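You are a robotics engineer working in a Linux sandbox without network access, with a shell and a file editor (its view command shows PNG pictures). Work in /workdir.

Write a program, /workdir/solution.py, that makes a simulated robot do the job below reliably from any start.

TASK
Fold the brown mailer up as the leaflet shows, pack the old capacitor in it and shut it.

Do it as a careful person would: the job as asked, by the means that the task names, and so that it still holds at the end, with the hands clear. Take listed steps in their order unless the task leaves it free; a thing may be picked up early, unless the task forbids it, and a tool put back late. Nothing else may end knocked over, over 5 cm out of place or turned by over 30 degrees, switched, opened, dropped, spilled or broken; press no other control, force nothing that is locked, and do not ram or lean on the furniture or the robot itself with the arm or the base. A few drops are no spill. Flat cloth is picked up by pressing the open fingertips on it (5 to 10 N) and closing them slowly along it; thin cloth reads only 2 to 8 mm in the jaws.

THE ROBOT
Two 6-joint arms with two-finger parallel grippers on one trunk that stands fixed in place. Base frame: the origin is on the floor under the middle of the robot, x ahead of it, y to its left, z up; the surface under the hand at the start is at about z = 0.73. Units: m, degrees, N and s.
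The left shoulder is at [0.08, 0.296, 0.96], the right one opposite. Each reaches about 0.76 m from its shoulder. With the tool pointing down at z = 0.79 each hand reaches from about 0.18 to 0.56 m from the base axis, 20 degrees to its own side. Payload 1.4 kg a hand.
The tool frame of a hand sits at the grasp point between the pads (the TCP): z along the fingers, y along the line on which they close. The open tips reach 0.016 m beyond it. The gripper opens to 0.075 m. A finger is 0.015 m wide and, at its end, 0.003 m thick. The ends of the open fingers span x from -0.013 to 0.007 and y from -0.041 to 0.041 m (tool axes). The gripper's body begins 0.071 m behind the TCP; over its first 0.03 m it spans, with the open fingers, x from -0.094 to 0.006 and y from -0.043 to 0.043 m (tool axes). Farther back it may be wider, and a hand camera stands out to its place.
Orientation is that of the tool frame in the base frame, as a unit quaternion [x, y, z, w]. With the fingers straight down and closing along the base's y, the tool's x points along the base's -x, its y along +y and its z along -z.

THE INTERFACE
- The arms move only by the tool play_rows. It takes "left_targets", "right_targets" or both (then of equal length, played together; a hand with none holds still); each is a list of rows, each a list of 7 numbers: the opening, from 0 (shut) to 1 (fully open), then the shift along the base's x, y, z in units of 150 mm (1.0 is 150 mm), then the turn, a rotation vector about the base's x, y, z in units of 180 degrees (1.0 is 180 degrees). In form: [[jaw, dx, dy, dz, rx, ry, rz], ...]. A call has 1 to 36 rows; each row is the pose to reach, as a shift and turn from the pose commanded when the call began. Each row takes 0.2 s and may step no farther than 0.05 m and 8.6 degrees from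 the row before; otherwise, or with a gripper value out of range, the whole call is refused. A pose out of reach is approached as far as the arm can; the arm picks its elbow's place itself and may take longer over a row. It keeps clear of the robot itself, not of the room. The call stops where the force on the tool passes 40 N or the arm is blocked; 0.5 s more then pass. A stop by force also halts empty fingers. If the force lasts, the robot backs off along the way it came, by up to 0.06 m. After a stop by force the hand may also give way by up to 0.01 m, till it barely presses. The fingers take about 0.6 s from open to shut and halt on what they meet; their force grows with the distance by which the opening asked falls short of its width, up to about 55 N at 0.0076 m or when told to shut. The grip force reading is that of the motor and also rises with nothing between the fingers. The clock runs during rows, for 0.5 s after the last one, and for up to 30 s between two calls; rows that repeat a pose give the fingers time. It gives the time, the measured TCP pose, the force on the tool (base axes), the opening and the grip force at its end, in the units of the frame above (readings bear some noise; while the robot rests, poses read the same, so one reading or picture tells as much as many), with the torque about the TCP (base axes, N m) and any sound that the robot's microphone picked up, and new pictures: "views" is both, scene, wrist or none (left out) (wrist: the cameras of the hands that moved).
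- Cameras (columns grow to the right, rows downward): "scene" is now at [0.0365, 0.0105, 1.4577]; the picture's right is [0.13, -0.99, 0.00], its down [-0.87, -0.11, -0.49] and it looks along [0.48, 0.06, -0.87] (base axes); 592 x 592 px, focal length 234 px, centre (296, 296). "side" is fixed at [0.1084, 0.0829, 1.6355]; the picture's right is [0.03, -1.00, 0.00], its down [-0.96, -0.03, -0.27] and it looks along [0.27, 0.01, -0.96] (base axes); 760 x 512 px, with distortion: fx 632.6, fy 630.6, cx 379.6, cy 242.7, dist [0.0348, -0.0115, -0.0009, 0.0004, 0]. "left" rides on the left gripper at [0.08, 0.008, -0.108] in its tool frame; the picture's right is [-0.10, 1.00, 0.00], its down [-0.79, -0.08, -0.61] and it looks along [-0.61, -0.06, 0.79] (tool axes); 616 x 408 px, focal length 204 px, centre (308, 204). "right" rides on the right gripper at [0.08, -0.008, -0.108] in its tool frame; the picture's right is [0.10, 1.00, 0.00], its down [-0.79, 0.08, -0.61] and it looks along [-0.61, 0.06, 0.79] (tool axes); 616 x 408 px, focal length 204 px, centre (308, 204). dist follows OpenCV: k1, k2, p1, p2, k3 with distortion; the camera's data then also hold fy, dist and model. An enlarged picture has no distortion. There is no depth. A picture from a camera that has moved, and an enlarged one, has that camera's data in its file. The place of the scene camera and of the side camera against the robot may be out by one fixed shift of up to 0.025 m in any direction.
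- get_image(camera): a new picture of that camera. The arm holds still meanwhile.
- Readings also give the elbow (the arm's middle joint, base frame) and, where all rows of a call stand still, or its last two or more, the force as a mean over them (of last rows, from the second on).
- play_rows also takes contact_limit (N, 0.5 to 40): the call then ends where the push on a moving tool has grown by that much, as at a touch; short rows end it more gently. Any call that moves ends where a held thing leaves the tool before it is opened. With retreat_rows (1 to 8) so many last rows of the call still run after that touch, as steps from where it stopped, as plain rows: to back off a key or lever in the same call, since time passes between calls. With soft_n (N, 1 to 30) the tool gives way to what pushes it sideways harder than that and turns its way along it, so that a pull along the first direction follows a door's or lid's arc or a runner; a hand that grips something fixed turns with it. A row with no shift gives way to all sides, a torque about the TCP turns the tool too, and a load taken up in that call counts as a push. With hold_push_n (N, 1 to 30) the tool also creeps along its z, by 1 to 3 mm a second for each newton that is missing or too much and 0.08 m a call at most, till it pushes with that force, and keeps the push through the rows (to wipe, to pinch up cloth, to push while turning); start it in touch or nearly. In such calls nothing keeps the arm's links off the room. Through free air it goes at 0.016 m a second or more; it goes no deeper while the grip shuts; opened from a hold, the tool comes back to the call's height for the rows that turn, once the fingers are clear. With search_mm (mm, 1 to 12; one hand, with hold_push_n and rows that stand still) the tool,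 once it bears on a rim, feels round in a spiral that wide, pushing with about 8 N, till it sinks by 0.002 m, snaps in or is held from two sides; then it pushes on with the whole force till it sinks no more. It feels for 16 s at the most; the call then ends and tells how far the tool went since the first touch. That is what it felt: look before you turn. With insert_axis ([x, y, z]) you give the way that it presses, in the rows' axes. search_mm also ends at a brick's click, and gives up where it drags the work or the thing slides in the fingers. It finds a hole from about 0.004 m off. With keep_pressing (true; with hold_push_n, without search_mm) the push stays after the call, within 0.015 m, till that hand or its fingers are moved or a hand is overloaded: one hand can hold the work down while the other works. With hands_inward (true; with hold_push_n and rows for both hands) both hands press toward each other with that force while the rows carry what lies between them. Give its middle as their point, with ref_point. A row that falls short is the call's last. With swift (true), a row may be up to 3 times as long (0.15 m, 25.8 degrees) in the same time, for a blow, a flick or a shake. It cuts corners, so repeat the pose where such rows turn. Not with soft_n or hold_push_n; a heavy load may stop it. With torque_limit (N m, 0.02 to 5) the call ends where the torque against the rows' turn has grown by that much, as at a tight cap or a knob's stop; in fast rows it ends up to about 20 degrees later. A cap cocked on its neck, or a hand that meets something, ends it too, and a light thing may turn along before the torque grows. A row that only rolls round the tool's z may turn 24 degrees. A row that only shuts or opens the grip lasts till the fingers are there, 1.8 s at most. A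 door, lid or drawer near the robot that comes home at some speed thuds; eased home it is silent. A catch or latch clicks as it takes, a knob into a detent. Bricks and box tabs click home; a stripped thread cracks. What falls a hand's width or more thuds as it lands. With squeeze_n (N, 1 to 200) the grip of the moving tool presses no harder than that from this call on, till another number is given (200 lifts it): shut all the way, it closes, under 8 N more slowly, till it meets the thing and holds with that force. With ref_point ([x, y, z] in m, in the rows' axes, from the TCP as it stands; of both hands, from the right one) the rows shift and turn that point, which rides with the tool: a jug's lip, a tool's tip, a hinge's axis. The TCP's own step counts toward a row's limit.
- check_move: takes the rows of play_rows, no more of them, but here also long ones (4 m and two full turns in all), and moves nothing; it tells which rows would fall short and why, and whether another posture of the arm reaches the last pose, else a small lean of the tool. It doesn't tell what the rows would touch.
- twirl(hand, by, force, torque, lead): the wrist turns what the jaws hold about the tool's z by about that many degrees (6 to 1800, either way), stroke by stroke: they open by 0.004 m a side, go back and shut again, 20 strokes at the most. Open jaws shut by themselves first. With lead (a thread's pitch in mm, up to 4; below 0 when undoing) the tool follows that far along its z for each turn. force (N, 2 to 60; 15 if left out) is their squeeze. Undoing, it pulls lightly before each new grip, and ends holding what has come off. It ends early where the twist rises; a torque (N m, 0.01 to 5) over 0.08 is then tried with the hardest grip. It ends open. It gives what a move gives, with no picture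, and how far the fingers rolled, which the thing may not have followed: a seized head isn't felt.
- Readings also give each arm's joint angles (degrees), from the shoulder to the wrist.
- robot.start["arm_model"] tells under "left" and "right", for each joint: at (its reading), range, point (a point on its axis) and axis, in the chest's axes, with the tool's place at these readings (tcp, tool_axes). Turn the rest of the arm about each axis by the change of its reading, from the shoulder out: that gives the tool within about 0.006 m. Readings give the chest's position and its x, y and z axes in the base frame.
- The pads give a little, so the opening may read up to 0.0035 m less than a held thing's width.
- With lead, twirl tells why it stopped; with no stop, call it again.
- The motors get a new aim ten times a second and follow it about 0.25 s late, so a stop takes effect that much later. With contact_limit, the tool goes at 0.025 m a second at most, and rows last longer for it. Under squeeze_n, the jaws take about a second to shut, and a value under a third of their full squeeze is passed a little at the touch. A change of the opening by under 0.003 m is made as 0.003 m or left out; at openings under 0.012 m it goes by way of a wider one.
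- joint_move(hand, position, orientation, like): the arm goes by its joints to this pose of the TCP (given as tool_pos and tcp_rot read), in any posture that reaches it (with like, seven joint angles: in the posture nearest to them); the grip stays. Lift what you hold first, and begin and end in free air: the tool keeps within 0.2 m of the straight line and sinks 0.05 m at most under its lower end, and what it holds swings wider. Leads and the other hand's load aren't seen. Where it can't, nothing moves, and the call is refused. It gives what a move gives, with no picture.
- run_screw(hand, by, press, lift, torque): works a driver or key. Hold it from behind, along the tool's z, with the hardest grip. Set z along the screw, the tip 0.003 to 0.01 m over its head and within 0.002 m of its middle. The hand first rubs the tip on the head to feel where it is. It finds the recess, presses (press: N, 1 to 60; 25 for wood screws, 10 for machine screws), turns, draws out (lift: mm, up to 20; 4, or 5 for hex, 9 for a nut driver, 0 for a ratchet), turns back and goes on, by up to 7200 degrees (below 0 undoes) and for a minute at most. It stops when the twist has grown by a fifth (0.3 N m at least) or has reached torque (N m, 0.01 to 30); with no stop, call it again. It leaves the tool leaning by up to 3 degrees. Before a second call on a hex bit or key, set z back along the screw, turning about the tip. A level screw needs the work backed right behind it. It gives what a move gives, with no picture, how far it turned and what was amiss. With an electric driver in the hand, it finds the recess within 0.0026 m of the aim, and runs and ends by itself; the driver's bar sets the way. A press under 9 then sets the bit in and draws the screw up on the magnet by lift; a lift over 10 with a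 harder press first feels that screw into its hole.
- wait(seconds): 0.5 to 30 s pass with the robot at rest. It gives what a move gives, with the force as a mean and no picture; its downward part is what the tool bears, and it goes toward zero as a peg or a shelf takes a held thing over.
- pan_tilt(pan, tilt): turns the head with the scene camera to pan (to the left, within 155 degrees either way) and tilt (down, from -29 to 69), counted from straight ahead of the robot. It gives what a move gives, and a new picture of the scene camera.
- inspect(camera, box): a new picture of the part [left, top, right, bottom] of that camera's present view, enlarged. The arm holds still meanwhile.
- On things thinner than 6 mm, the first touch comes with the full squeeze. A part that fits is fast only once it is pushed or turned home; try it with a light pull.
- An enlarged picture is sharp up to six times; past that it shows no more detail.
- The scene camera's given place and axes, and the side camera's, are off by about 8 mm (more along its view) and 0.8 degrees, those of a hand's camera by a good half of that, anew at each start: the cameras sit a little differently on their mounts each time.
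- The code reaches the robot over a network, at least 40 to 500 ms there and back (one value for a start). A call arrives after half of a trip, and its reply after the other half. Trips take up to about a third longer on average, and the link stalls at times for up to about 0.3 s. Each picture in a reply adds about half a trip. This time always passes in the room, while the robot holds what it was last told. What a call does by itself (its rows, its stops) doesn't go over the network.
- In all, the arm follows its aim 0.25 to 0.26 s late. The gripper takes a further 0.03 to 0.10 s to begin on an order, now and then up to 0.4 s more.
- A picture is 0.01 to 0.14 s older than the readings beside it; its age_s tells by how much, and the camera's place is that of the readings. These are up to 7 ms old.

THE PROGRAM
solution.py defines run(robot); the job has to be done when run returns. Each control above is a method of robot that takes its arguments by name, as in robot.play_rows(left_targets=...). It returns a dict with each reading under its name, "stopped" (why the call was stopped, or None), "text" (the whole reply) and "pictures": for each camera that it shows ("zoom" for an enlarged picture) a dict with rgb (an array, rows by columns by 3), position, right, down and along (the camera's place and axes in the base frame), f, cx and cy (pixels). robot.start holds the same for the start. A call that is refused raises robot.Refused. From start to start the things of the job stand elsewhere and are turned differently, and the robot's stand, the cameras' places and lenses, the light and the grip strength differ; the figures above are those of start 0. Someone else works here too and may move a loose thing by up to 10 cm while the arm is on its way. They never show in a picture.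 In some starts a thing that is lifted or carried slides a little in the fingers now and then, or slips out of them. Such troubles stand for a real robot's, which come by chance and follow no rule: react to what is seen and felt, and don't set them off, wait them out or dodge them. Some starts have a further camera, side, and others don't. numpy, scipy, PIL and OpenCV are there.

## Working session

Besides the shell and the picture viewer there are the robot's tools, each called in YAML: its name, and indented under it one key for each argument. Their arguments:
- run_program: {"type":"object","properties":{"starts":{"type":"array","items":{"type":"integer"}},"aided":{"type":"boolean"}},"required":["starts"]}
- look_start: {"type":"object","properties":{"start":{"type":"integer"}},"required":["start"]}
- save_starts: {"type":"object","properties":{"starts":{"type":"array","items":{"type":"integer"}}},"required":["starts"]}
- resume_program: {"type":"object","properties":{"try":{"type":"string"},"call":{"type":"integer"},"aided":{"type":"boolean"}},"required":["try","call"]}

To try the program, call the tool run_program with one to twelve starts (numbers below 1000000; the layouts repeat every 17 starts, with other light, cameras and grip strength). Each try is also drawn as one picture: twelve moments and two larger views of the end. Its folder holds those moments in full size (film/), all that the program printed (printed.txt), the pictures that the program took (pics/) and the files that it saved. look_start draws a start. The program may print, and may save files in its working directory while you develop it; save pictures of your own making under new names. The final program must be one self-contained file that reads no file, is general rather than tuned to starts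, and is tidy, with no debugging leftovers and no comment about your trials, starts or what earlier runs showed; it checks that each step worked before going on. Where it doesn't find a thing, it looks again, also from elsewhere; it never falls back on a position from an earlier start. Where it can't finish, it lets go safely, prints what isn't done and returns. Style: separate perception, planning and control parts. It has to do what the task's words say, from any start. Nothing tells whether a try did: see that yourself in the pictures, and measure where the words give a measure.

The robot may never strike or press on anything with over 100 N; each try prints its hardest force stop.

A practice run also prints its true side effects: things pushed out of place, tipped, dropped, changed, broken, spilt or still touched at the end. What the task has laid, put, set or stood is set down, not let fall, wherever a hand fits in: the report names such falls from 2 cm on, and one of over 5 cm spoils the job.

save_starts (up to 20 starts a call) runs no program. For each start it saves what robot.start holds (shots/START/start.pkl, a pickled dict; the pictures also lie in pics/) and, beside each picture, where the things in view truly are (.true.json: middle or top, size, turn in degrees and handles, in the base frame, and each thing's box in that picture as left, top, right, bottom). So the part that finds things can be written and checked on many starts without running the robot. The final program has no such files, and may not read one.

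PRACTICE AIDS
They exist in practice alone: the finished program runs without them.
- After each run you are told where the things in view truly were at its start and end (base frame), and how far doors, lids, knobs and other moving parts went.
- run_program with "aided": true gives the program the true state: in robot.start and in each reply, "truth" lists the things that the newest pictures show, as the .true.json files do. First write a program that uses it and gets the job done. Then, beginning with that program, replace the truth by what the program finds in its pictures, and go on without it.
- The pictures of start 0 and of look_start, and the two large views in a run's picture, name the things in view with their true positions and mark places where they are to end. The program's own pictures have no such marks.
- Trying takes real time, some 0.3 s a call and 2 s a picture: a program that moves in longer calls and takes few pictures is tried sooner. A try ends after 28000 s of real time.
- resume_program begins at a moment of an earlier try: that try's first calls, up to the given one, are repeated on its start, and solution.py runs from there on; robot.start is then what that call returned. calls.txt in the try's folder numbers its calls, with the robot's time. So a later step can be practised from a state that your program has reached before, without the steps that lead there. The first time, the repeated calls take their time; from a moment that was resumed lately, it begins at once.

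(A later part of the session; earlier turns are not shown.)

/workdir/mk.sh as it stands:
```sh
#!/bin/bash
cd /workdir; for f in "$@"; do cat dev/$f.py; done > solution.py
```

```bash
Shape.hides | P e=start d=rays | Whether other panels lie between the eye and points on panels.
Shape.rims | P T=tangents | All outline samples: point, tangent, outward direction and the panel's normal.
Shape.inner_edges | P T=tangents N=outward | The cut edges in sight: panel, point, image point and image normal.
Shape.outer_edges | P T=tangents N=outward n=normals | The edges that bound the silhouette, likewise.
Shape.overlap | | The card, less the background, that the silhouettes cover, in square mm.
Shape.edge_match | |
Shape.worth | |
Shape.agreement | n=normals | The share of the silhouettes' edges in sight that have card within and none without.
slide_onto | | Shift and turn a shape till its silhouettes cover the card best.
swing | | The shape with one crease at the angle that matches best; leaving the expected angle costs a toll.
edge_pulls | P n=normals b=profile | For each edge sample: how it moves in the picture with the shape, and how strong an edge lies at each offset.
refine | n=count J=jacobian s=profile x=change w=trust H=hessian width=width | Fit the frame and all creases to the edges in the pictures; gives the shape and the doubt left in its numbers.
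fit_side | ~o=outer_angle ~t=top_angle ~i=inner_angle | The shape with a side either locked or standing open, whichever matches better.
fit_mailer | | The shape that the views show, sought from the expected one; the loose creases may be anywhere.
extent | | Points that span where the mailer may be.
== Perception: the capacitor
whiteness | |
find_can | | The capacitor's frame, found by its bright top; None if it is not to be seen.
print_lines | | A template of the three lines of print on the capacitor's label.
LABEL | |
find_label | | The capacitor by the print on its top, within reach of a frame and turned from it by one of the turns; None if it is not there.
can_near | | The capacitor within reach of a place, turned anyhow; None if it is not there.
seek_can | | The capacitor, looked for at the given places and then all over the table.
can_from_hand | | The capacitor as the carrying hand's camera sees it from just above; None if it has been moved.
== Planning: reach and free motion
loaded | C m k J=jacobian qc=aim | Joints, least margin and balls for keys, allowing for the aim's lead under each key's force.
clutter | | Points on the capacitor, while it lies about.
rate | C m k | The least margin along keys, in degrees or in mm scaled alike. The hand is to clear the things (base frame) and the cloud (the keys' frame).
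arm_balls | a |
ASIDE | | where the hands are out of every way
joint_line | K=chain Q=qs n=count R0=rot0 R1=rot1 p0=pos0 p1=pos1 | Joint positions along a list of corners, at most about `step` degrees apart.
clearances | Q=qs m C | The least clearance of an arm and its load at each of some joint positions.
route | a Q=qs g=gaps n=rows ~u=first ~v=last ~m=middle ~V=axes | Keys that take a hand through free air to a key given in the base frame.
route.joints | m |
route.detours | ~v=way ~d=distance |
vantages | a n=count m C P=local d=depth | Hand poses between two corners (y counted to the hand's own side), with the share of the sights that its camera sees.
calibration_poses | C | Poses round the work area, as unlike as can be, from which a hand's camera sees the blank.
lookout | C | Where a hand waits: beside the mailer, with its camera on it.
== Planning: curling the flaps and sliding the mailer
CLEAR | | height at which the fingertips pass over any flap
jaw_for | theta=angle d=inset L=length a=relative | The opening at which the outer finger holds a flap at an angle.
Straddle | | The open jaws over a flap: the inner finger pins the blank, the outer one stands beyond the flap's edge.\n\nShutting the jaws on the edge and rocking the hand over the inner finger lifts the flap off the table.
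Straddle.__init__ | e=spot th0=start |
Straddle.R | |
Straddle.carried | | The flap's angle when its edge has been carried along with the hand's lean.
Straddle.key | theta=angle F=load | The hand at a lean, pressing with a share of its load.
Straddle.pinch | | The jaws upright round the flap, at its hinge.
Straddle.outline | | The keys that bound a stroke.
Straddle.landing | |
Straddle.held | | The hand at a lean, squeezing the flap's edge.
Straddle.feet | |
straddles | th0=start e=spot | All ways to straddle a flap that stands at the start angle.
standing | n=name t=_ | Points of the raised panels other than the flap; None if there are none.
footing | k=straddle d=apart | Margin of the fingertips from the table's edges; low for a pose like one that has failed there.
best_stroke | k=straddle o | (score, straddle) of the best way to bend a flap with the mailer at a frame.
ways_between | a=start b=goal o ~w=out ~v=along u=share | (cost, frames) of some ways to slide the mailer from start to goal, the cheapest first.
leeway | P Q=swept | The least gap between the mailer's points and all that stands about, along frames that may begin in a tight place.
grips | | All ways to take a flap as a handle.
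grip_margins | K=choices k=straddle m C ~f=frame | Margin of each grip in each frame, at some height over the flap.
plan_slide | P K=choices M=margins k=straddle o n=last | (score, handle, frames of the first leg, all frames) of the best way to bring the mailer to a goal in one or two legs.
plan_slide.taking | k=straddle ~f=frame | What each grip on a flap is worth where it is taken, the flap being curled first if need be.
Stations | | Where each side flap is curled, where the front and back walls are raised, and where all the rest is done.
Stations.gap | | Clearance of the flat blank at a frame.
Stations.around | | Frames near x and y, the nearest first.
Stations.wall_place | | The frame for raising the walls at which there is room and the flaps are in reach.
Stations.curling_place | o | (score, frame) of the best place for curling some flaps.
uncurled | |
curlable | | The flat side flaps that may be curled where the mailer lies.
route_of_mailer | S=stations | The stations that the mailer has yet to go to.
== Planning: the folds
HAND | | the hand that works on each side of the mailer
TILTS | | For each fold: how the working hand is tilted at some angles of the crease (see blend), and where and how the other hand holds the mailer down.
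touch | Q=turn t=shift P=fingers | The key at which the shut fingers touch the outside (face -1: the inside) of a panel, over a spot of the flat blank.
press_key | | Shut fingers pressing on a level spot.
holder | | The key of a holding hand for a pose (x, y, camera, lean_x, lean_y).
side_hold | | The hand that holds the floor while the other works on a side.
ridge_hold | | A hand that holds the mailer down by a locked side.
far_hold | | The holding hand drawn away from a side, so that the other has room to turn.
hover | | The key from which a holding hand comes down.
Push | | A fold: one hand holds the mailer down while the other goes through named stages.\n\nA stage is a list of (key, the creases' angles then), in the mailer's frame.
Push.keys | |
Push.add | |
Push.touch | | Add a key at which the shut fingers touch a panel.
raise_back | P=push a=start t=angle k | A fingertip under the tuck swings the lid up, slides down it onto the back wall and bends that over.
nudge | P=push a=start t=angle | A fingertip sets a wall just short of upright: the front wall itself, the back wall by a wing of the lid.
fold_ear | P=push a=start t=angle | A fingertip swings an ear round its upright crease.
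raise_side | P=push a=start o=angle Q=turn t=shift | The jaws take the curled inner wall and stand the outer wall up by it.
RollSide | | The inner finger rolls a side over the ears and holds it there, while the outer finger swings onto the ridge and presses the tabs home.
RollSide.push_inner_wall | a=start o=outer_angle t=top_angle i=inner_angle k u=share | A side that stands open is stood up and bent inward by its inner wall.
RollSide.push_outer_wall | a=start o=angle Q=turn t=shift | A side that has sprung back rolled up is stood up by the outer finger.
RollSide.pinch | | The jaws squeezing the double wall, the inner fingertip at x and z.
RollSide.against | | The inner fingertip holding the inner wall against the ears.
RollSide.wipe | u=share m=mirror | The inner finger wiping the inner wall down to a slope.
RollSide.finish | u=share ~F=force F=outward | Plan the last stages anew, for the inner fingertip resting on the wall at x and z.
FoldWing | | One finger passes behind the lid and the other swings a wing round; then the jaws crease it against the lid.
FoldWing.__init__ | a=start t=angle |
FoldWing.at | Q=turn t=shift | Key and state for the front (1) or rear (-1) finger at x and a depth before the lid, which has given way by some degrees.
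FoldWing.arc | t=angle r=radius F=push | Key and state for the front finger on the wing at an angle.
FoldWing.onward | | Keys and states that push the wing on past the right angle.
fold_tuck | P=push a=start Q=turn Q0=lid_axes t=shift u=share | The jaws take the tuck from its free edge and bend it forward, tilting the lid back.
shut_lid | P=push r=tuck_arm a=lid_arm side=finger Q1=lid_axes Q2=tuck_axes t1=lid_shift t2=tuck_shift p1=on_top p2=on_flap F1=down u=share on_tuck.push=bend | The open jaws straddle the lid's front corner: one finger brings the lid down and steers the tuck in, the other presses the lid home.
press_lid | P=push | A fingertip presses on the front of a lid that is nearly shut.
fitted | P=push n=count m mh=hold_margin C H=hold_balls S=margins k c=cloud a=angles x=change y=changed margin.m=reach_margin | The fold that make(tilts) plans, with the hands' tilts adapted to where the mailer stands.
== Planning: the capacitor
can_key | | The jaws across the capacitor; tilt is (lean, beta, flip).
inside_key | | The jaws across the capacitor in the mailer, leaning away from the lid.
can_tilts | |
awkwardness | |
handiness | | How well a hand reaches the capacitor at a place.
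picks | | (handiness, tilt) of the ways to pick the capacitor up where it lies, the best first.
elbow_room | P | Margin of the capacitor from a tree of level points, from what stands about and from the table's edges.
spots | | Frames all over the right part of the table.
best_move | | (tilt, place) of the best move of the capacitor to one of the (worth, place); None if the hand can make none.
passing | | (tilt, place) for the left hand to move the capacitor to where the right hand reaches it well; None if it cannot.
parking | k o hands=keys | (hand, tilt, place) for moving the capacitor clear of the points swept by the mailer and of the right hand's keys; None if it may or must stay.
packing | | (hand, tilt, turn) of the best way to take the capacitor into the mailer.
== Control: the arms
Bot | | The robot's two arms and what is known of the job. Keys are given in the mailer's frame.
Bot.note | r a |
Bot.call | | Use one of the robot's controls and take in its readings.
Bot.jm | a r pc=drawn_pos Rc=drawn_rot | Move by the joints, which also tells the arm's aim anew.
Bot.regain | a r | Learn where a stop has left the arms' aims.
Bot.send | C=commands n=count v=rows a r k p0=pos0 p1=pos1 R0=rot0 R1=rot1 kw=options | Play each hand's commands; gives the text of the replies.\n\nA stop for card that has sprung off a finger, or for a row that falls just short, does not end the motion.
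Bot.settle | a tol=tolerance | Make up for what the arm falls short of its last key.
Bot.plan | k |
Bot.go | kw=options | Take a hand through some keys.
Bot.tip | | Where a tool point truly is.
Bot.axes | | The tool's true axes.
reach>go_straight | kw=options | Take a hand through keys given in the base frame.
move | a | Take a hand through free air to a key given in the base frame.
travel | | Take a hand through free air to a key given in the mailer's frame.
home | | Take hands to their lookouts.
hands_aside | |
make_way | o=other | Get the other hand out of the way of keys given in the base frame.
shut_jaws | | Wait till the jaws have closed to a width at most.
hold_on | | Come down on the mailer and keep pressing it on the table.
let_go | |
back_off | a | Let go of whatever the hands hold or press, and draw them back.
== Control: looking
spot_things | | Find the flat blank, the capacitor and the free part of the table with the head's camera; gives its view of the table.
calibrate | a | Learn where the hands truly are, from their cameras' pictures of the flat blank.
seek_mailer | t=origin | The rough frame of a mailer that is not where it was expected.
locate_mailer | | Look at the mailer with all three cameras; gives the head camera's view.
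locate_can | | The capacitor outside the mailer, or just packed; it counts as unmoved while an arm hides its place.
sense | | Bring what is known of the mailer and the capacitor up to date.
confirm | | Make sure that the mailer has not been moved since it was last looked at.
== Control: curling the flaps and sliding the mailer
measured_lean | k=straddle |
land | k=straddle F=load | Set the open jaws down over a flap.
unrock | k=straddle | Rock back upright and lift off.
rock_up | k=straddle | Lift a low flap by its edge; gives the angle to which it was bent.
fold_over | k=straddle | Bend a steep flap over by shutting the jaws; gives the angle to which it was bent.
curl | k=straddle c=crease | Bend a flap farther by one stroke.
grab | k=straddle |
slide | K=choices k=straddle u=share | Take the mailer by a curled flap and slide it along the frames.
== Control: the folds
SQUEEZE | | the jaws' force in the stages that grip
play | P=push | Play one stage of a fold; tells whether the tabs were heard to click.
play_stages | P=push |
wing_angle | P=push t=angle | The wing's angle, told by where the finger on it has got to.
swing_wing | P=push | Swing a wing round, pushing the harder the more it lags, and crease it.
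still_inside | P=push |
grip_wall | P=push | Squeeze the double wall; gives x and z of the inner fingertip.
reseat | P=push | Slide the inner fingertip to mid-height of the wall; gives its height.
roll_up | P=push | Roll a side over the ears; gives the height of the inner fingertip.
roll_and_lock | P=push | Roll a side up and press on its ridge till the tabs click.
PLAYERS | |
perform | P=push | Carry out a fold.
== Control: the capacitor
pick_up | | Grip the capacitor, having looked at it again from just above; gives its frame.
still_held | |
carry | |
set_down | | Lower the held capacitor onto the table, from just above its place.
park | | Move the capacitor to another place on the table.
pack | | Lay the capacitor in the mailer.
put_back | | Return a capacitor that is still held to where it was picked up.
== The job: each phase chooses its next step from what was last seen, as (name, action), or None once it is done
pushing | kw=options | The action of a fold, fitted to the mailer's place if it has tilts.
bring | | The next step in sliding the mailer to a station.
clear_the_way | P k | The step that takes the capacitor out of the way of the mailer and the right hand, if it is in it.
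stroke | | The step that bends a flap at the walls' station, or that first slides the mailer to where a hand reaches it.
wall_step | | The next step in raising the front and back walls.
side_step | | The next step in folding in the ears and rolling the sides over them.
pack_step | | The next step in packing the capacitor.
lid_step | | The next step in folding the wings and the tuck and shutting the lid.
PHASES | |
TRIES | | how often a step may be taken; four times for the others
insist | | Do something that looks about, up to three times.
work | | Take a phase's steps, looking at the result of each, till it is done.
run | | Fold the mailer, pack the capacitor in it and shut it.
E
cat > tidy.py <<'E'
"""builds the tidy solution from dev/*.py and tidy_spec.txt:  python3 tidy.py OUT"""
import ast, sys, io, tokenize, textwrap, builtins
WIDTH = 118
MODS = 'core box see survey plan shape crease slide push can ops calib sense job'.split()
HEAD = '''Fold the brown mailer up as its leaflet shows, pack the old capacitor in it and shut it.

The robot first calibrates its arms against the flat blank. It then raises the front and back walls, folds in the
ears, rolls the sides over them till their tabs click, lays the capacitor inside, folds the lid's wings and tuck
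flap and shuts the lid. After every step it fits a jointed model of the mailer to the pictures of three cameras and
chooses the next step from what it sees, so a step that has not worked is taken again.

The parts, in order: geometry, models, perception, planning, control and the job.
Lengths are in mm, angles in degrees and forces in N; joint vectors q are in radians, save in Reach.
'''
ATTR = dict(x.split('=') for x in '''A=arms f=mailer r=robot K=chain qc=aim h=hand s=side t=origin L=length P=press C=squeeze n=inward e=spot d=inset th0=start pt=points ax=axes lim=limits
 off=zeros p=pos R=rot w=width F=force M=moment last=reply pics=pictures jm=joint_move q=readings l1=upper_arm l2=forearm l3=wrist_link r0=shoulder'''.split())
ALWAYS = dict(x.split('=') for x in 'B=bot h=hand s=side F=force M=moment w=width R=rot p=pos f=frame A=angles T=tilts kw=options'.split())
SHORT = dict(a='arm', k='key', P='points', C='balls', m='margin', r='reply', o='option')
DROP = ('debug', 'show', 'say', 'log_', 'save_state')
class Strip(ast.NodeTransformer):
    def visit_Expr(s, n):
        t = ast.unparse(n); return None if t.startswith('DBG.') or isinstance(n.value, ast.Call) and t.split('(')[0].startswith(DROP) else s.generic_visit(n)
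    def visit_Assign(s, n): return None if ast.unparse(n).startswith('DBG.') else s.generic_visit(n)
    def visit_If(s, n):
        s.generic_visit(n); assert n.body or not n.orelse, ast.dump(n.test); return n if n.body else None
    def visit_FunctionDef(s, n): return None if n.name == 'force' else s.generic_visit(n)
    def visit_Name(s, n): n.id = 'print' if n.id == 'report' else n.id; return n
tree = Strip().visit(ast.parse(''.join(open(f'/workdir/dev/{m}.py').read() for m in MODS)))
spec = {}; order = []; GLOBAL = {}
for line in open('/workdir/tidy_spec.txt'):
    if line.startswith('=='): order.append(line.strip()); continue
    name, ren, doc = [x.strip() for x in line.split('|')]
    if '>' in name: name, GLOBAL[name.split('>')[0]] = name.split('>')
    spec[name] = dict(x.split('=') if '=' in x else (x, SHORT[x]) for x in ren.split()), doc.replace('\\n', '\n')
    if '.' not in name: order.append(name)
SCOPES = (ast.FunctionDef, ast.Lambda, ast.ListComp, ast.SetComp, ast.DictComp, ast.GeneratorExp); COMPS = SCOPES[2:]
def bound(n):
    if isinstance(n, COMPS): return {x.id for g in n.generators for x in ast.walk(g.target) if isinstance(x, ast.Name)}
    out = {a.arg for a in ast.walk(n.args) if isinstance(a, ast.arg)}
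    def walk(x, comp):
        if isinstance(x, ast.FunctionDef): out.add(x.name); return
        if isinstance(x, ast.Lambda): return
        if isinstance(x, ast.NamedExpr): out.add(x.target.id)
        if isinstance(x, ast.ExceptHandler) and x.name: out.add(x.name)
        if isinstance(x, ast.Name) and isinstance(x.ctx, ast.Store) and not comp: out.add(x.id)
        for c in ast.iter_child_nodes(x): walk(c, comp or isinstance(x, COMPS))
    for x in n.body if isinstance(n.body, list) else [n.body]: walk(x, False)
    return out
def rename(n, env, ren, path, method=False):
    """env: list of (old -> new) maps, the innermost last"""
    if isinstance(n, (ast.FunctionDef, ast.ClassDef)):
        old = n.name; n.name = ATTR.get(old, old) if method else env[-1].get(old, old); path = path + [old]; own, doc = spec.get('.'.join(path), ({}, ''))
        ren = {**ren, **{k.split('.')[1]: v for k, v in ren.items() if k.startswith(old + '.')}, **own}; was = ast.get_docstring(n)
        if was: n.body.pop(0)
        if doc or was: n.body.insert(0, ast.Expr(ast.Constant(doc or was[0].upper() + was[1:] + '.')))
    if isinstance(n, ast.ClassDef):
        n.body = [x for x in n.body if not isinstance(x, ast.Pass)]
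        for x in n.bases + n.body: rename(x, env, ren, path, True)
        return
    if isinstance(n, SCOPES):
        named = isinstance(n, ast.FunctionDef); new = {v: ren.get('~' + v, None) if not named and '~' + v in ren else ren.get(v, ALWAYS.get(v, v)) for v in bound(n)}
        if named and method: new[n.args.args[0].arg] = 'self'
        if len(set(new.values())) < len(new): print('CLASH', path, [(k, v) for k, v in new.items() if list(new.values()).count(v) > 1])
        first = [n.generators[0].iter] if isinstance(n, COMPS) else n.args.defaults
        for x in first: rename(x, env, ren, path)
        def inner(x):
            for c in ast.iter_child_nodes(x):
                if isinstance(c, (ast.arguments, ast.comprehension)): inner(c)
                elif not any(c is y for y in first): rename(c, env + [new], ren, path)
        return inner(n)
    if isinstance(n, (ast.Name, ast.arg)):
        field = 'id' if isinstance(n, ast.Name) else 'arg'; old = getattr(n, field); i = max([0] + [i for i, m in enumerate(env) if old in m]); new = env[i].get(old, old); setattr(n, field, new)
        if any(new in m.values() for m in env[i + 1:]): print('CAPTURE', path, old, new)
    if isinstance(n, ast.Attribute): n.attr = ATTR.get(n.attr, n.attr)
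    if isinstance(n, ast.keyword) and n.arg in ALWAYS: n.arg = 'load' if n.arg == 'F' and n in LOADS else ALWAYS[n.arg]
    for c in ast.iter_child_nodes(n): rename(c, env, ren, path)
LOADS = [k for c in ast.walk(tree) if isinstance(c, ast.Call) and ast.unparse(c.func) in ('k.key', 's.key') for k in c.keywords]
nodes = {}; imports = [n for n in tree.body if isinstance(n, (ast.Import, ast.ImportFrom))]
for n in tree.body:
    if n in imports: continue
    name = n.name if hasattr(n, 'name') else next(x.id for x in ast.walk(n.targets[0]) if isinstance(x, ast.Name)); assert name not in nodes, name
    nodes[name] = n; rename(n, [GLOBAL], {} if hasattr(n, 'name') else spec.get(name, ({},))[0], [])
assert set(nodes) == {o for o in order if o[0] != '='}, set(nodes) ^ {o for o in order if o[0] != '='}
class Unparser(ast._Unparser):
    def bare(s, *nodes):
        for n in nodes:
            if isinstance(n, ast.Tuple): s.set_precedence(ast._Precedence.TUPLE, n)
    def visit_Return(s, n): s.bare(n.value); super().visit_Return(n)
    def visit_Assign(s, n):
        if isinstance(n.value, ast.Tuple) and (isinstance(n.targets[0], ast.Tuple) or len(n.value.elts) > 1 and not isinstance(n.value.elts[0], ast.Constant)): s.bare(n.value)
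        super().visit_Assign(n)
    def visit_Call(s, n):
        if len(n.args) == 1 and not n.keywords and isinstance(n.args[0], ast.GeneratorExp): s.set_precedence(ast._Precedence.ATOM, n.func); s.traverse(n.func); s.traverse(n.args[0])
        else: super().visit_Call(n)
    def visit_BoolOp(s, n):
        mine = ast._Precedence.OR if isinstance(n.op, ast.Or) else ast._Precedence.AND
        with s.require_parens(mine, n):
            for i, v in enumerate(n.values): s.write((' or ' if isinstance(n.op, ast.Or) else ' and ') if i else ''); s.set_precedence(ast._Precedence.NOT, v); s.traverse(v)
    def _write_docstring(s, n): s.fill('DOC ' + repr(n.value))
def atoms(text):
    """top-level tokens (start, end, string) of a text, bracketed groups and f-strings as one"""
    out = []; depth = 0
    for t in tokenize.generate_tokens(io.StringIO(text).readline):
        if not t.string.strip(): continue
        a, b = t.start[1], t.end[1]; opens = t.type == tokenize.FSTRING_START or t.type == tokenize.OP and t.string in '([{'; closes = t.type == tokenize.FSTRING_END or t.type == tokenize.OP and t.string in ')]}'
        if depth == 0: start = a
        depth += opens - closes
        if depth == 0: out.append((start, b, text[start:b]))
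    return out
def pieces(text):
    """split at the weakest kind of top-level separator"""
    T = atoms(text); words = [t[2] for t in T]
    for kinds in (('for', 'if') if 'for' in words else (), (',',), ('if', 'else'), ('or',), ('and',), ('<', '>', '<=', '>=', '==', '|'), ('&',), ('+', '-'), ('*', '/', '@')):
        if 'lambda' in words and kinds == (',',) and ',' in words[words.index('lambda'):words.index(':')]: continue
        cuts = [t[1] if t[2] == ',' else t[0] for i, t in enumerate(T) if t[2] in kinds and i and (t[2] == ',' or text[t[0] - 1] == ' ' == text[t[1]:t[1] + 1])]
        if cuts: return [text[a:b].strip() for a, b in zip([0] + cuts, cuts + [len(text)]) if text[a:b].strip()]
    return [text]
def lay(text, ind, inside):
    if ind + len(text) <= WIDTH: return [' ' * ind + text]
    if inside and len(parts := pieces(text)) > 1:
        out = []; open_ = False
        for part in parts:
            if open_ and len(out[-1]) + 1 + len(part) <= WIDTH and max(map(len, parts)) < 48: out[-1] += ' ' + part
            else:
                comma = part.endswith(',') and ind + len(part) > WIDTH; lines = lay(part[:-1] if comma else part, ind, True); lines[-1] += ',' * comma; out += lines; open_ = len(lines) == 1
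        return out
    T = atoms(text); groups = [t for t in T if t[2][0] in '([{' and len(t[2]) > 12 and ind + t[0] < WIDTH and ind + len(text) - t[1] < 60]; g = max(groups, key=lambda t: len(t[2]), default=None)
    if not inside:
        a = max([t[1] + 1 for i, t in enumerate(T) if t[2] in ('=', '+=', '-=', '|=') or i == 0 and t[2] in ('return', 'if', 'elif', 'while')] + [0]); b = len(text) - text.endswith(':')
        if a and (g is None or len(pieces(text[a:b])) > 1 and len(g[2]) < .8 * (b - a)): return [' ' * ind + text[:a] + '('] + lay(text[a:b], ind + 4, True) + [' ' * ind + ')' + text[b:]]
    if g is None: print('LONG', text[:60]); return [' ' * ind + text]
    return [' ' * ind + text[:g[0] + 1]] + lay(g[2][1:-1], ind + 4, True) + [' ' * ind + text[g[1] - 1:]]
def render(n, comment=''):
    out = []; defs = []
    for line in Unparser().visit(ast.fix_missing_locations(ast.Module([n], []))).split('\n'):
        text = line.strip(); ind = len(line) - len(text)
        if not text: continue
        gap = text.startswith('def ') and ind or any(0 < ind <= d for d in defs) or out and ind == 4 and out[-1].endswith('"""') and isinstance(n, ast.ClassDef) and not defs; defs = [d for d in defs if d < ind]
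        if gap and not out[-1].endswith(':'): out.append('')
        if text.startswith('def '): defs.append(ind)
        if text.startswith('DOC '):
            doc = ast.literal_eval(text[4:]); pad = ' ' * ind
            if '\n' not in doc and ind + len(doc) + 6 <= WIDTH: out.append(f'{pad}"""{doc}"""')
            else: out += '\n\n'.join(textwrap.fill(p, WIDTH, initial_indent=pad, subsequent_indent=pad) for p in ('"""' + doc).split('\n\n')).split('\n') + [pad + '"""']
        else: out += lay(text, ind, False)
    if comment and len(out) == 1 and len(out[0]) + len(comment) + 4 <= WIDTH: out[0] += '  # ' + comment
    elif comment: out = ['# ' + l for l in textwrap.wrap(comment[0].upper() + comment[1:].rstrip('.') + '.', WIDTH - 2)] + out
    return out
lines = ['"""' + HEAD + '"""', '']
for n in imports: lines += [''] * (ast.unparse(n) == 'import cv2') + [ast.unparse(n)]
const = False
for name in order:
    if name[0] == '=': lines += ['', '', '# ' + '-' * (WIDTH - 2), '# ' + name[3:], '# ' + '-' * (WIDTH - 2)]; const = None; continue
    n = nodes[name]; is_const = isinstance(n, ast.Assign); lines += [''] * (1 if const is None and is_const else 0 if const and is_const else 2) + render(n, spec[name][1] if is_const else ''); const = is_const
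text = '\n'.join(lines) + '\n'; open(sys.argv[1], 'w').write(text)
def plain(t):
    for x in ast.walk(t):
        if isinstance(x, (ast.FunctionDef, ast.ClassDef)) and ast.get_docstring(x): x.body[0].value.value = ''
    return ast.dump(t)
new = [n for n in ast.parse(text).body[1 + len(imports):]]; old = [nodes[o] for o in order if o[0] != '=']
for a, b in zip(old, new, strict=True): assert plain(a) == plain(b), ast.unparse(b)[:80]
G = {}; exec(text, G); used = {x.id for x in ast.walk(ast.parse(text)) if isinstance(x, ast.Name) and isinstance(x.ctx, ast.Load)}
print(len(lines), 'lines; longest', max(map(len, lines)), '; unused:', [k for k in G if k not in used and k[0] != '_'])
E
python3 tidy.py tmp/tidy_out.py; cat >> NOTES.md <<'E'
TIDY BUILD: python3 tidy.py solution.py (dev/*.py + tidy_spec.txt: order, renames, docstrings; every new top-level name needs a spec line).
E
```

```text
CLASH ['blind_spots'] [('balls', 'balls'), ('C', 'balls')]
3862 lines; longest 710 ; unused: ['run']
```

```bash
cd /workdir; ls; wc -l dev/*.py tidy.py tidy_spec.txt; cat b.sh
```

```text
b.sh
dev
mk.sh
old
pics
runs
s.sh
shots
solution.py
st.sh
start0
tidy.py
tidy_spec.txt
tmp
v.sh
    32 dev/acts.py
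    63 dev/base.py
    99 dev/box.py
    48 dev/calib.py
    84 dev/can.py
   214 dev/core.py
    81 dev/crease.py
    27 dev/curl0.py
    28 dev/curl1.py
    81 dev/dbg.py
    19 dev/e1.py
    29 dev/e10.py
    25 dev/e11.py
     5 dev/e2.py
    42 dev/e3.py
    19 dev/e4.py
    13 dev/e5.py
    15 dev/e6.py
    29 dev/e7.py
    18 dev/e8.py
    32 dev/e9.py
    52 dev/flat.py
   100 dev/job.py
    38 dev/kin.py
   108 dev/mot.py
   267 dev/ops.py
   102 dev/plan.py
    28 dev/push.py
    67 dev/see.py
    56 dev/sense.py
    15 dev/setup12.py
   140 dev/shape.py
    85 dev/slide.py
    62 dev/survey.py
    12 dev/truesense.py
   163 tidy.py
   354 tidy_spec.txt
  2652 total
cd /workdir; ./mk.sh core box see survey plan shape crease slide push can ops calib sense job dbg
```

```bash
cd /workdir; cat tidy.py
```

```text
"""builds the tidy solution from dev/*.py and tidy_spec.txt:  python3 tidy.py OUT"""
import ast, sys, io, tokenize, textwrap, builtins
WIDTH = 118
MODS = 'core box see survey plan shape crease slide push can ops calib sense job'.split()
HEAD = '''Fold the brown mailer up as its leaflet shows, pack the old capacitor in it and shut it.

The robot first calibrates its arms against the flat blank. It then raises the front and back walls, folds in the
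ears, rolls the sides over them till their tabs click, lays the capacitor inside, folds the lid's wings and tuck
flap and shuts the lid. After every step it fits a jointed model of the mailer to the pictures of three cameras and
chooses the next step from what it sees, so a step that has not worked is taken again.

The parts, in order: geometry, models, perception, planning, control and the job.
Lengths are in mm, angles in degrees and forces in N; joint vectors q are in radians, save in Reach.
'''
ATTR = dict(x.split('=') for x in '''A=arms f=mailer r=robot K=chain qc=aim h=hand s=side t=origin L=length P=press C=squeeze n=inward e=spot d=inset th0=start pt=points ax=axes lim=limits
 off=zeros p=pos R=rot w=width F=force M=moment last=reply pics=pictures jm=joint_move q=readings l1=upper_arm l2=forearm l3=wrist_link r0=shoulder'''.split())
ALWAYS = dict(x.split('=') for x in 'B=bot h=hand s=side F=force M=moment w=width R=rot p=pos f=frame A=angles T=tilts kw=options'.split())
SHORT = dict(a='arm', k='key', P='points', C='balls', m='margin', r='reply', o='option')
DROP = ('debug', 'show', 'say', 'log_', 'save_state')
class Strip(ast.NodeTransformer):
    def visit_Expr(s, n):
        t = ast.unparse(n); return None if t.startswith('DBG.') or isinstance(n.value, ast.Call) and t.split('(')[0].startswith(DROP) else s.generic_visit(n)
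    def visit_Assign(s, n): return None if ast.unparse(n).startswith('DBG.') else s.generic_visit(n)
    def visit_If(s, n):
        s.generic_visit(n); assert n.body or not n.orelse, ast.dump(n.test); return n if n.body else None
    def visit_FunctionDef(s, n): return None if n.name == 'force' else s.generic_visit(n)
    def visit_Name(s, n): n.id = 'print' if n.id == 'report' else n.id; return n
tree = Strip().visit(ast.parse(''.join(open(f'/workdir/dev/{m}.py').read() for m in MODS)))
spec = {}; order = []; GLOBAL = {}
for line in open('/workdir/tidy_spec.txt'):
    if line.startswith('=='): order.append(line.strip()); continue
    name, ren, doc = [x.strip() for x in line.split('|')]
    if '>' in name: name, GLOBAL[name.split('>')[0]] = name.split('>')
    spec[name] = dict(x.split('=') if '=' in x else (x, SHORT[x]) for x in ren.split()), doc.replace('\\n', '\n')
    if '.' not in name: order.append(name)
SCOPES = (ast.FunctionDef, ast.Lambda, ast.ListComp, ast.SetComp, ast.DictComp, ast.GeneratorExp); COMPS = SCOPES[2:]
def bound(n):
    if isinstance(n, COMPS): return {x.id for g in n.generators for x in ast.walk(g.target) if isinstance(x, ast.Name)}
    out = {a.arg for a in ast.walk(n.args) if isinstance(a, ast.arg)}
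    def walk(x, comp):
        if isinstance(x, ast.FunctionDef): out.add(x.name); return
        if isinstance(x, ast.Lambda): return
        if isinstance(x, ast.NamedExpr): out.add(x.target.id)
        if isinstance(x, ast.ExceptHandler) and x.name: out.add(x.name)
        if isinstance(x, ast.Name) and isinstance(x.ctx, ast.Store) and not comp: out.add(x.id)
        for c in ast.iter_child_nodes(x): walk(c, comp or isinstance(x, COMPS))
    for x in n.body if isinstance(n.body, list) else [n.body]: walk(x, False)
    return out
def rename(n, env, ren, path, method=False):
    """env: list of (old -> new) maps, the innermost last"""
    if isinstance(n, (ast.FunctionDef, ast.ClassDef)):
        old = n.name; n.name = ATTR.get(old, old) if method else env[-1].get(old, old); path = path + [old]; own, doc = spec.get('.'.join(path), ({}, ''))
        ren = {**ren, **{k.split('.')[1]: v for k, v in ren.items() if k.startswith(old + '.')}, **own}; was = ast.get_docstring(n)
        if was: n.body.pop(0)
        if doc or was: n.body.insert(0, ast.Expr(ast.Constant(doc or was[0].upper() + was[1:] + '.')))
    if isinstance(n, ast.ClassDef):
        n.body = [x for x in n.body if not isinstance(x, ast.Pass)]
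        for x in n.bases + n.body: rename(x, env, ren, path, True)
        return
    if isinstance(n, SCOPES):
        named = isinstance(n, ast.FunctionDef); new = {v: ren.get('~' + v, None) if not named and '~' + v in ren else ren.get(v, ALWAYS.get(v, v)) for v in bound(n)}
        if named and method: new[n.args.args[0].arg] = 'self'
        if len(set(new.values())) < len(new): print('CLASH', path, [(k, v) for k, v in new.items() if list(new.values()).count(v) > 1])
        first = [n.generators[0].iter] if isinstance(n, COMPS) else n.args.defaults
        for x in first: rename(x, env, ren, path)
        def inner(x):
            for c in ast.iter_child_nodes(x):
                if isinstance(c, (ast.arguments, ast.comprehension)): inner(c)
                elif not any(c is y for y in first): rename(c, env + [new], ren, path)
        return inner(n)
    if isinstance(n, (ast.Name, ast.arg)):
        field = 'id' if isinstance(n, ast.Name) else 'arg'; old = getattr(n, field); i = max([0] + [i for i, m in enumerate(env) if old in m]); new = env[i].get(old, old); setattr(n, field, new)
        if any(new in m.values() for m in env[i + 1:]): print('CAPTURE', path, old, new)
    if isinstance(n, ast.Attribute): n.attr = ATTR.get(n.attr, n.attr)
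    if isinstance(n, ast.keyword) and n.arg in ALWAYS: n.arg = 'load' if n.arg == 'F' and n in LOADS else ALWAYS[n.arg]
    for c in ast.iter_child_nodes(n): rename(c, env, ren, path)
LOADS = [k for c in ast.walk(tree) if isinstance(c, ast.Call) and ast.unparse(c.func) in ('k.key', 's.key') for k in c.keywords]
nodes = {}; imports = [n for n in tree.body if isinstance(n, (ast.Import, ast.ImportFrom))]
for n in tree.body:
    if n in imports: continue
    name = n.name if hasattr(n, 'name') else next(x.id for x in ast.walk(n.targets[0]) if isinstance(x, ast.Name)); assert name not in nodes, name
    nodes[name] = n; rename(n, [GLOBAL], {} if hasattr(n, 'name') else spec.get(name, ({},))[0], [])
assert set(nodes) == {o for o in order if o[0] != '='}, set(nodes) ^ {o for o in order if o[0] != '='}
class Unparser(ast._Unparser):
    def bare(s, *nodes):
        for n in nodes:
            if isinstance(n, ast.Tuple): s.set_precedence(ast._Precedence.TUPLE, n)
    def visit_Return(s, n): s.bare(n.value); super().visit_Return(n)
    def visit_Assign(s, n):
        if isinstance(n.value, ast.Tuple) and (isinstance(n.targets[0], ast.Tuple) or len(n.value.elts) > 1 and not isinstance(n.value.elts[0], ast.Constant)): s.bare(n.value)
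        super().visit_Assign(n)
    def visit_Call(s, n):
        if len(n.args) == 1 and not n.keywords and isinstance(n.args[0], ast.GeneratorExp): s.set_precedence(ast._Precedence.ATOM, n.func); s.traverse(n.func); s.traverse(n.args[0])
        else: super().visit_Call(n)
    def visit_BoolOp(s, n):
        mine = ast._Precedence.OR if isinstance(n.op, ast.Or) else ast._Precedence.AND
        with s.require_parens(mine, n):
            for i, v in enumerate(n.values): s.write((' or ' if isinstance(n.op, ast.Or) else ' and ') if i else ''); s.set_precedence(ast._Precedence.NOT, v); s.traverse(v)
    def _write_docstring(s, n): s.fill('DOC ' + repr(n.value))
def atoms(text):
    """top-level tokens (start, end, string) of a text, bracketed groups and f-strings as one"""
    out = []; depth = 0
    for t in tokenize.generate_tokens(io.StringIO(text).readline):
        if not t.string.strip(): continue
        a, b = t.start[1], t.end[1]; opens = t.type == tokenize.FSTRING_START or t.type == tokenize.OP and t.string in '([{'; closes = t.type == tokenize.FSTRING_END or t.type == tokenize.OP and t.string in ')]}'
        if depth == 0: start = a
        depth += opens - closes
        if depth == 0: out.append((start, b, text[start:b]))
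    return out
def pieces(text):
    """split at the weakest kind of top-level separator"""
    T = atoms(text); words = [t[2] for t in T]
    for kinds in (('for', 'if') if 'for' in words else (), (',',), ('if', 'else'), ('or',), ('and',), ('<', '>', '<=', '>=', '==', '|'), ('&',), ('+', '-'), ('*', '/', '@')):
        if 'lambda' in words and kinds == (',',) and ',' in words[words.index('lambda'):words.index(':')]: continue
        cuts = [t[1] if t[2] == ',' else t[0] for i, t in enumerate(T) if t[2] in kinds and i and (t[2] == ',' or text[t[0] - 1] == ' ' == text[t[1]:t[1] + 1])]
        if cuts: return [text[a:b].strip() for a, b in zip([0] + cuts, cuts + [len(text)]) if text[a:b].strip()]
    return [text]
def lay(text, ind, inside):
    if ind + len(text) <= WIDTH: return [' ' * ind + text]
    if inside and len(parts := pieces(text)) > 1:
        out = []; open_ = False
        for part in parts:
            if open_ and len(out[-1]) + 1 + len(part) <= WIDTH and max(map(len, parts)) < 48: out[-1] += ' ' + part
            else:
                comma = part.endswith(',') and ind + len(part) > WIDTH; lines = lay(part[:-1] if comma else part, ind, True); lines[-1] += ',' * comma; out += lines; open_ = len(lines) == 1
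        return out
    T = atoms(text); groups = [t for t in T if t[2][0] in '([{' and len(t[2]) > 12 and ind + t[0] < WIDTH and ind + len(text) - t[1] < 60]; g = max(groups, key=lambda t: len(t[2]), default=None)
    if not inside:
        a = max([t[1] + 1 for i, t in enumerate(T) if t[2] in ('=', '+=', '-=', '|=') or i == 0 and t[2] in ('return', 'if', 'elif', 'while')] + [0]); b = len(text) - text.endswith(':')
        if a and (g is None or len(pieces(text[a:b])) > 1 and len(g[2]) < .8 * (b - a)): return [' ' * ind + text[:a] + '('] + lay(text[a:b], ind + 4, True) + [' ' * ind + ')' + text[b:]]
    if g is None: print('LONG', text[:60]); return [' ' * ind + text]
    return [' ' * ind + text[:g[0] + 1]] + lay(g[2][1:-1], ind + 4, True) + [' ' * ind + text[g[1] - 1:]]
def render(n, comment=''):
    out = []; defs = []
    for line in Unparser().visit(ast.fix_missing_locations(ast.Module([n], []))).split('\n'):
        text = line.strip(); ind = len(line) - len(text)
        if not text: continue
        gap = text.startswith('def ') and ind or any(0 < ind <= d for d in defs) or out and ind == 4 and out[-1].endswith('"""') and isinstance(n, ast.ClassDef) and not defs; defs = [d for d in defs if d < ind]
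        if gap and not out[-1].endswith(':'): out.append('')
        if text.startswith('def '): defs.append(ind)
        if text.startswith('DOC '):
            doc = ast.literal_eval(text[4:]); pad = ' ' * ind
            if '\n' not in doc and ind + len(doc) + 6 <= WIDTH: out.append(f'{pad}"""{doc}"""')
            else: out += '\n\n'.join(textwrap.fill(p, WIDTH, initial_indent=pad, subsequent_indent=pad) for p in ('"""' + doc).split('\n\n')).split('\n') + [pad + '"""']
        else: out += lay(text, ind, False)
    if comment and len(out) == 1 and len(out[0]) + len(comment) + 4 <= WIDTH: out[0] += '  # ' + comment
    elif comment: out = ['# ' + l for l in textwrap.wrap(comment[0].upper() + comment[1:].rstrip('.') + '.', WIDTH - 2)] + out
    return out
lines = ['"""' + HEAD + '"""', '']
for n in imports: lines += [''] * (ast.unparse(n) == 'import cv2') + [ast.unparse(n)]
const = False
for name in order:
    if name[0] == '=': lines += ['', '', '# ' + '-' * (WIDTH - 2), '# ' + name[3:], '# ' + '-' * (WIDTH - 2)]; const = None; continue
    n = nodes[name]; is_const = isinstance(n, ast.Assign); lines += [''] * (1 if const is None and is_const else 0 if const and is_const else 2) + render(n, spec[name][1] if is_const else ''); const = is_const
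text = '\n'.join(lines) + '\n'; open(sys.argv[1], 'w').write(text)
def plain(t):
    for x in ast.walk(t):
        if isinstance(x, (ast.FunctionDef, ast.ClassDef)) and ast.get_docstring(x): x.body[0].value.value = ''
    return ast.dump(t)
new = [n for n in ast.parse(text).body[1 + len(imports):]]; old = [nodes[o] for o in order if o[0] != '=']
for a, b in zip(old, new, strict=True): assert plain(a) == plain(b), ast.unparse(b)[:80]
G = {}; exec(text, G); used = {x.id for x in ast.walk(ast.parse(text)) if isinstance(x, ast.Name) and isinstance(x.ctx, ast.Load)}
print(len(lines), 'lines; longest', max(map(len, lines)), '; unused:', [k for k in G if k not in used and k[0] != '_'])
```

```bash
cd /workdir; grep -n "blind_spots" tidy_spec.txt dev/*.py | cut -c1-400; awk 'length>118 {print FILENAME": "FNR": "length": "substr($0,1,200)}' tmp/tidy_out.py
```

```text
tidy_spec.txt:140:blind_spots | C | The pixels in which the robot's platform, the camera's own hand (a key) or the arms' balls may hide the table.
dev/sense.py:4:    if camera in HANDS: return view.prepare(blind_spots(view, B.A[camera].now()), 1.5)
dev/sense.py:5:    return view.prepare(blind_spots(view, balls=[arm_balls(a)[0] for a in B.A.values()]), .3)
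dev/shape.py:69:def blind_spots(view, hand=None, balls=()):
tmp/tidy_out.py: 2158: 119:     'back ear': dict(knots=[(0, 230, 32, -24), (90, 269, 29, -43), (150, 255, 24, -50)], hold=(-34, -7, 175, -32, -6)),
tmp/tidy_out.py: 2159: 119:     'front ear': dict(knots=[(0, 346, 26, -16), (90, 232, 27, -31), (150, 193, 28, 7)], hold=(-48, 17, 276, -10, -36)),
```

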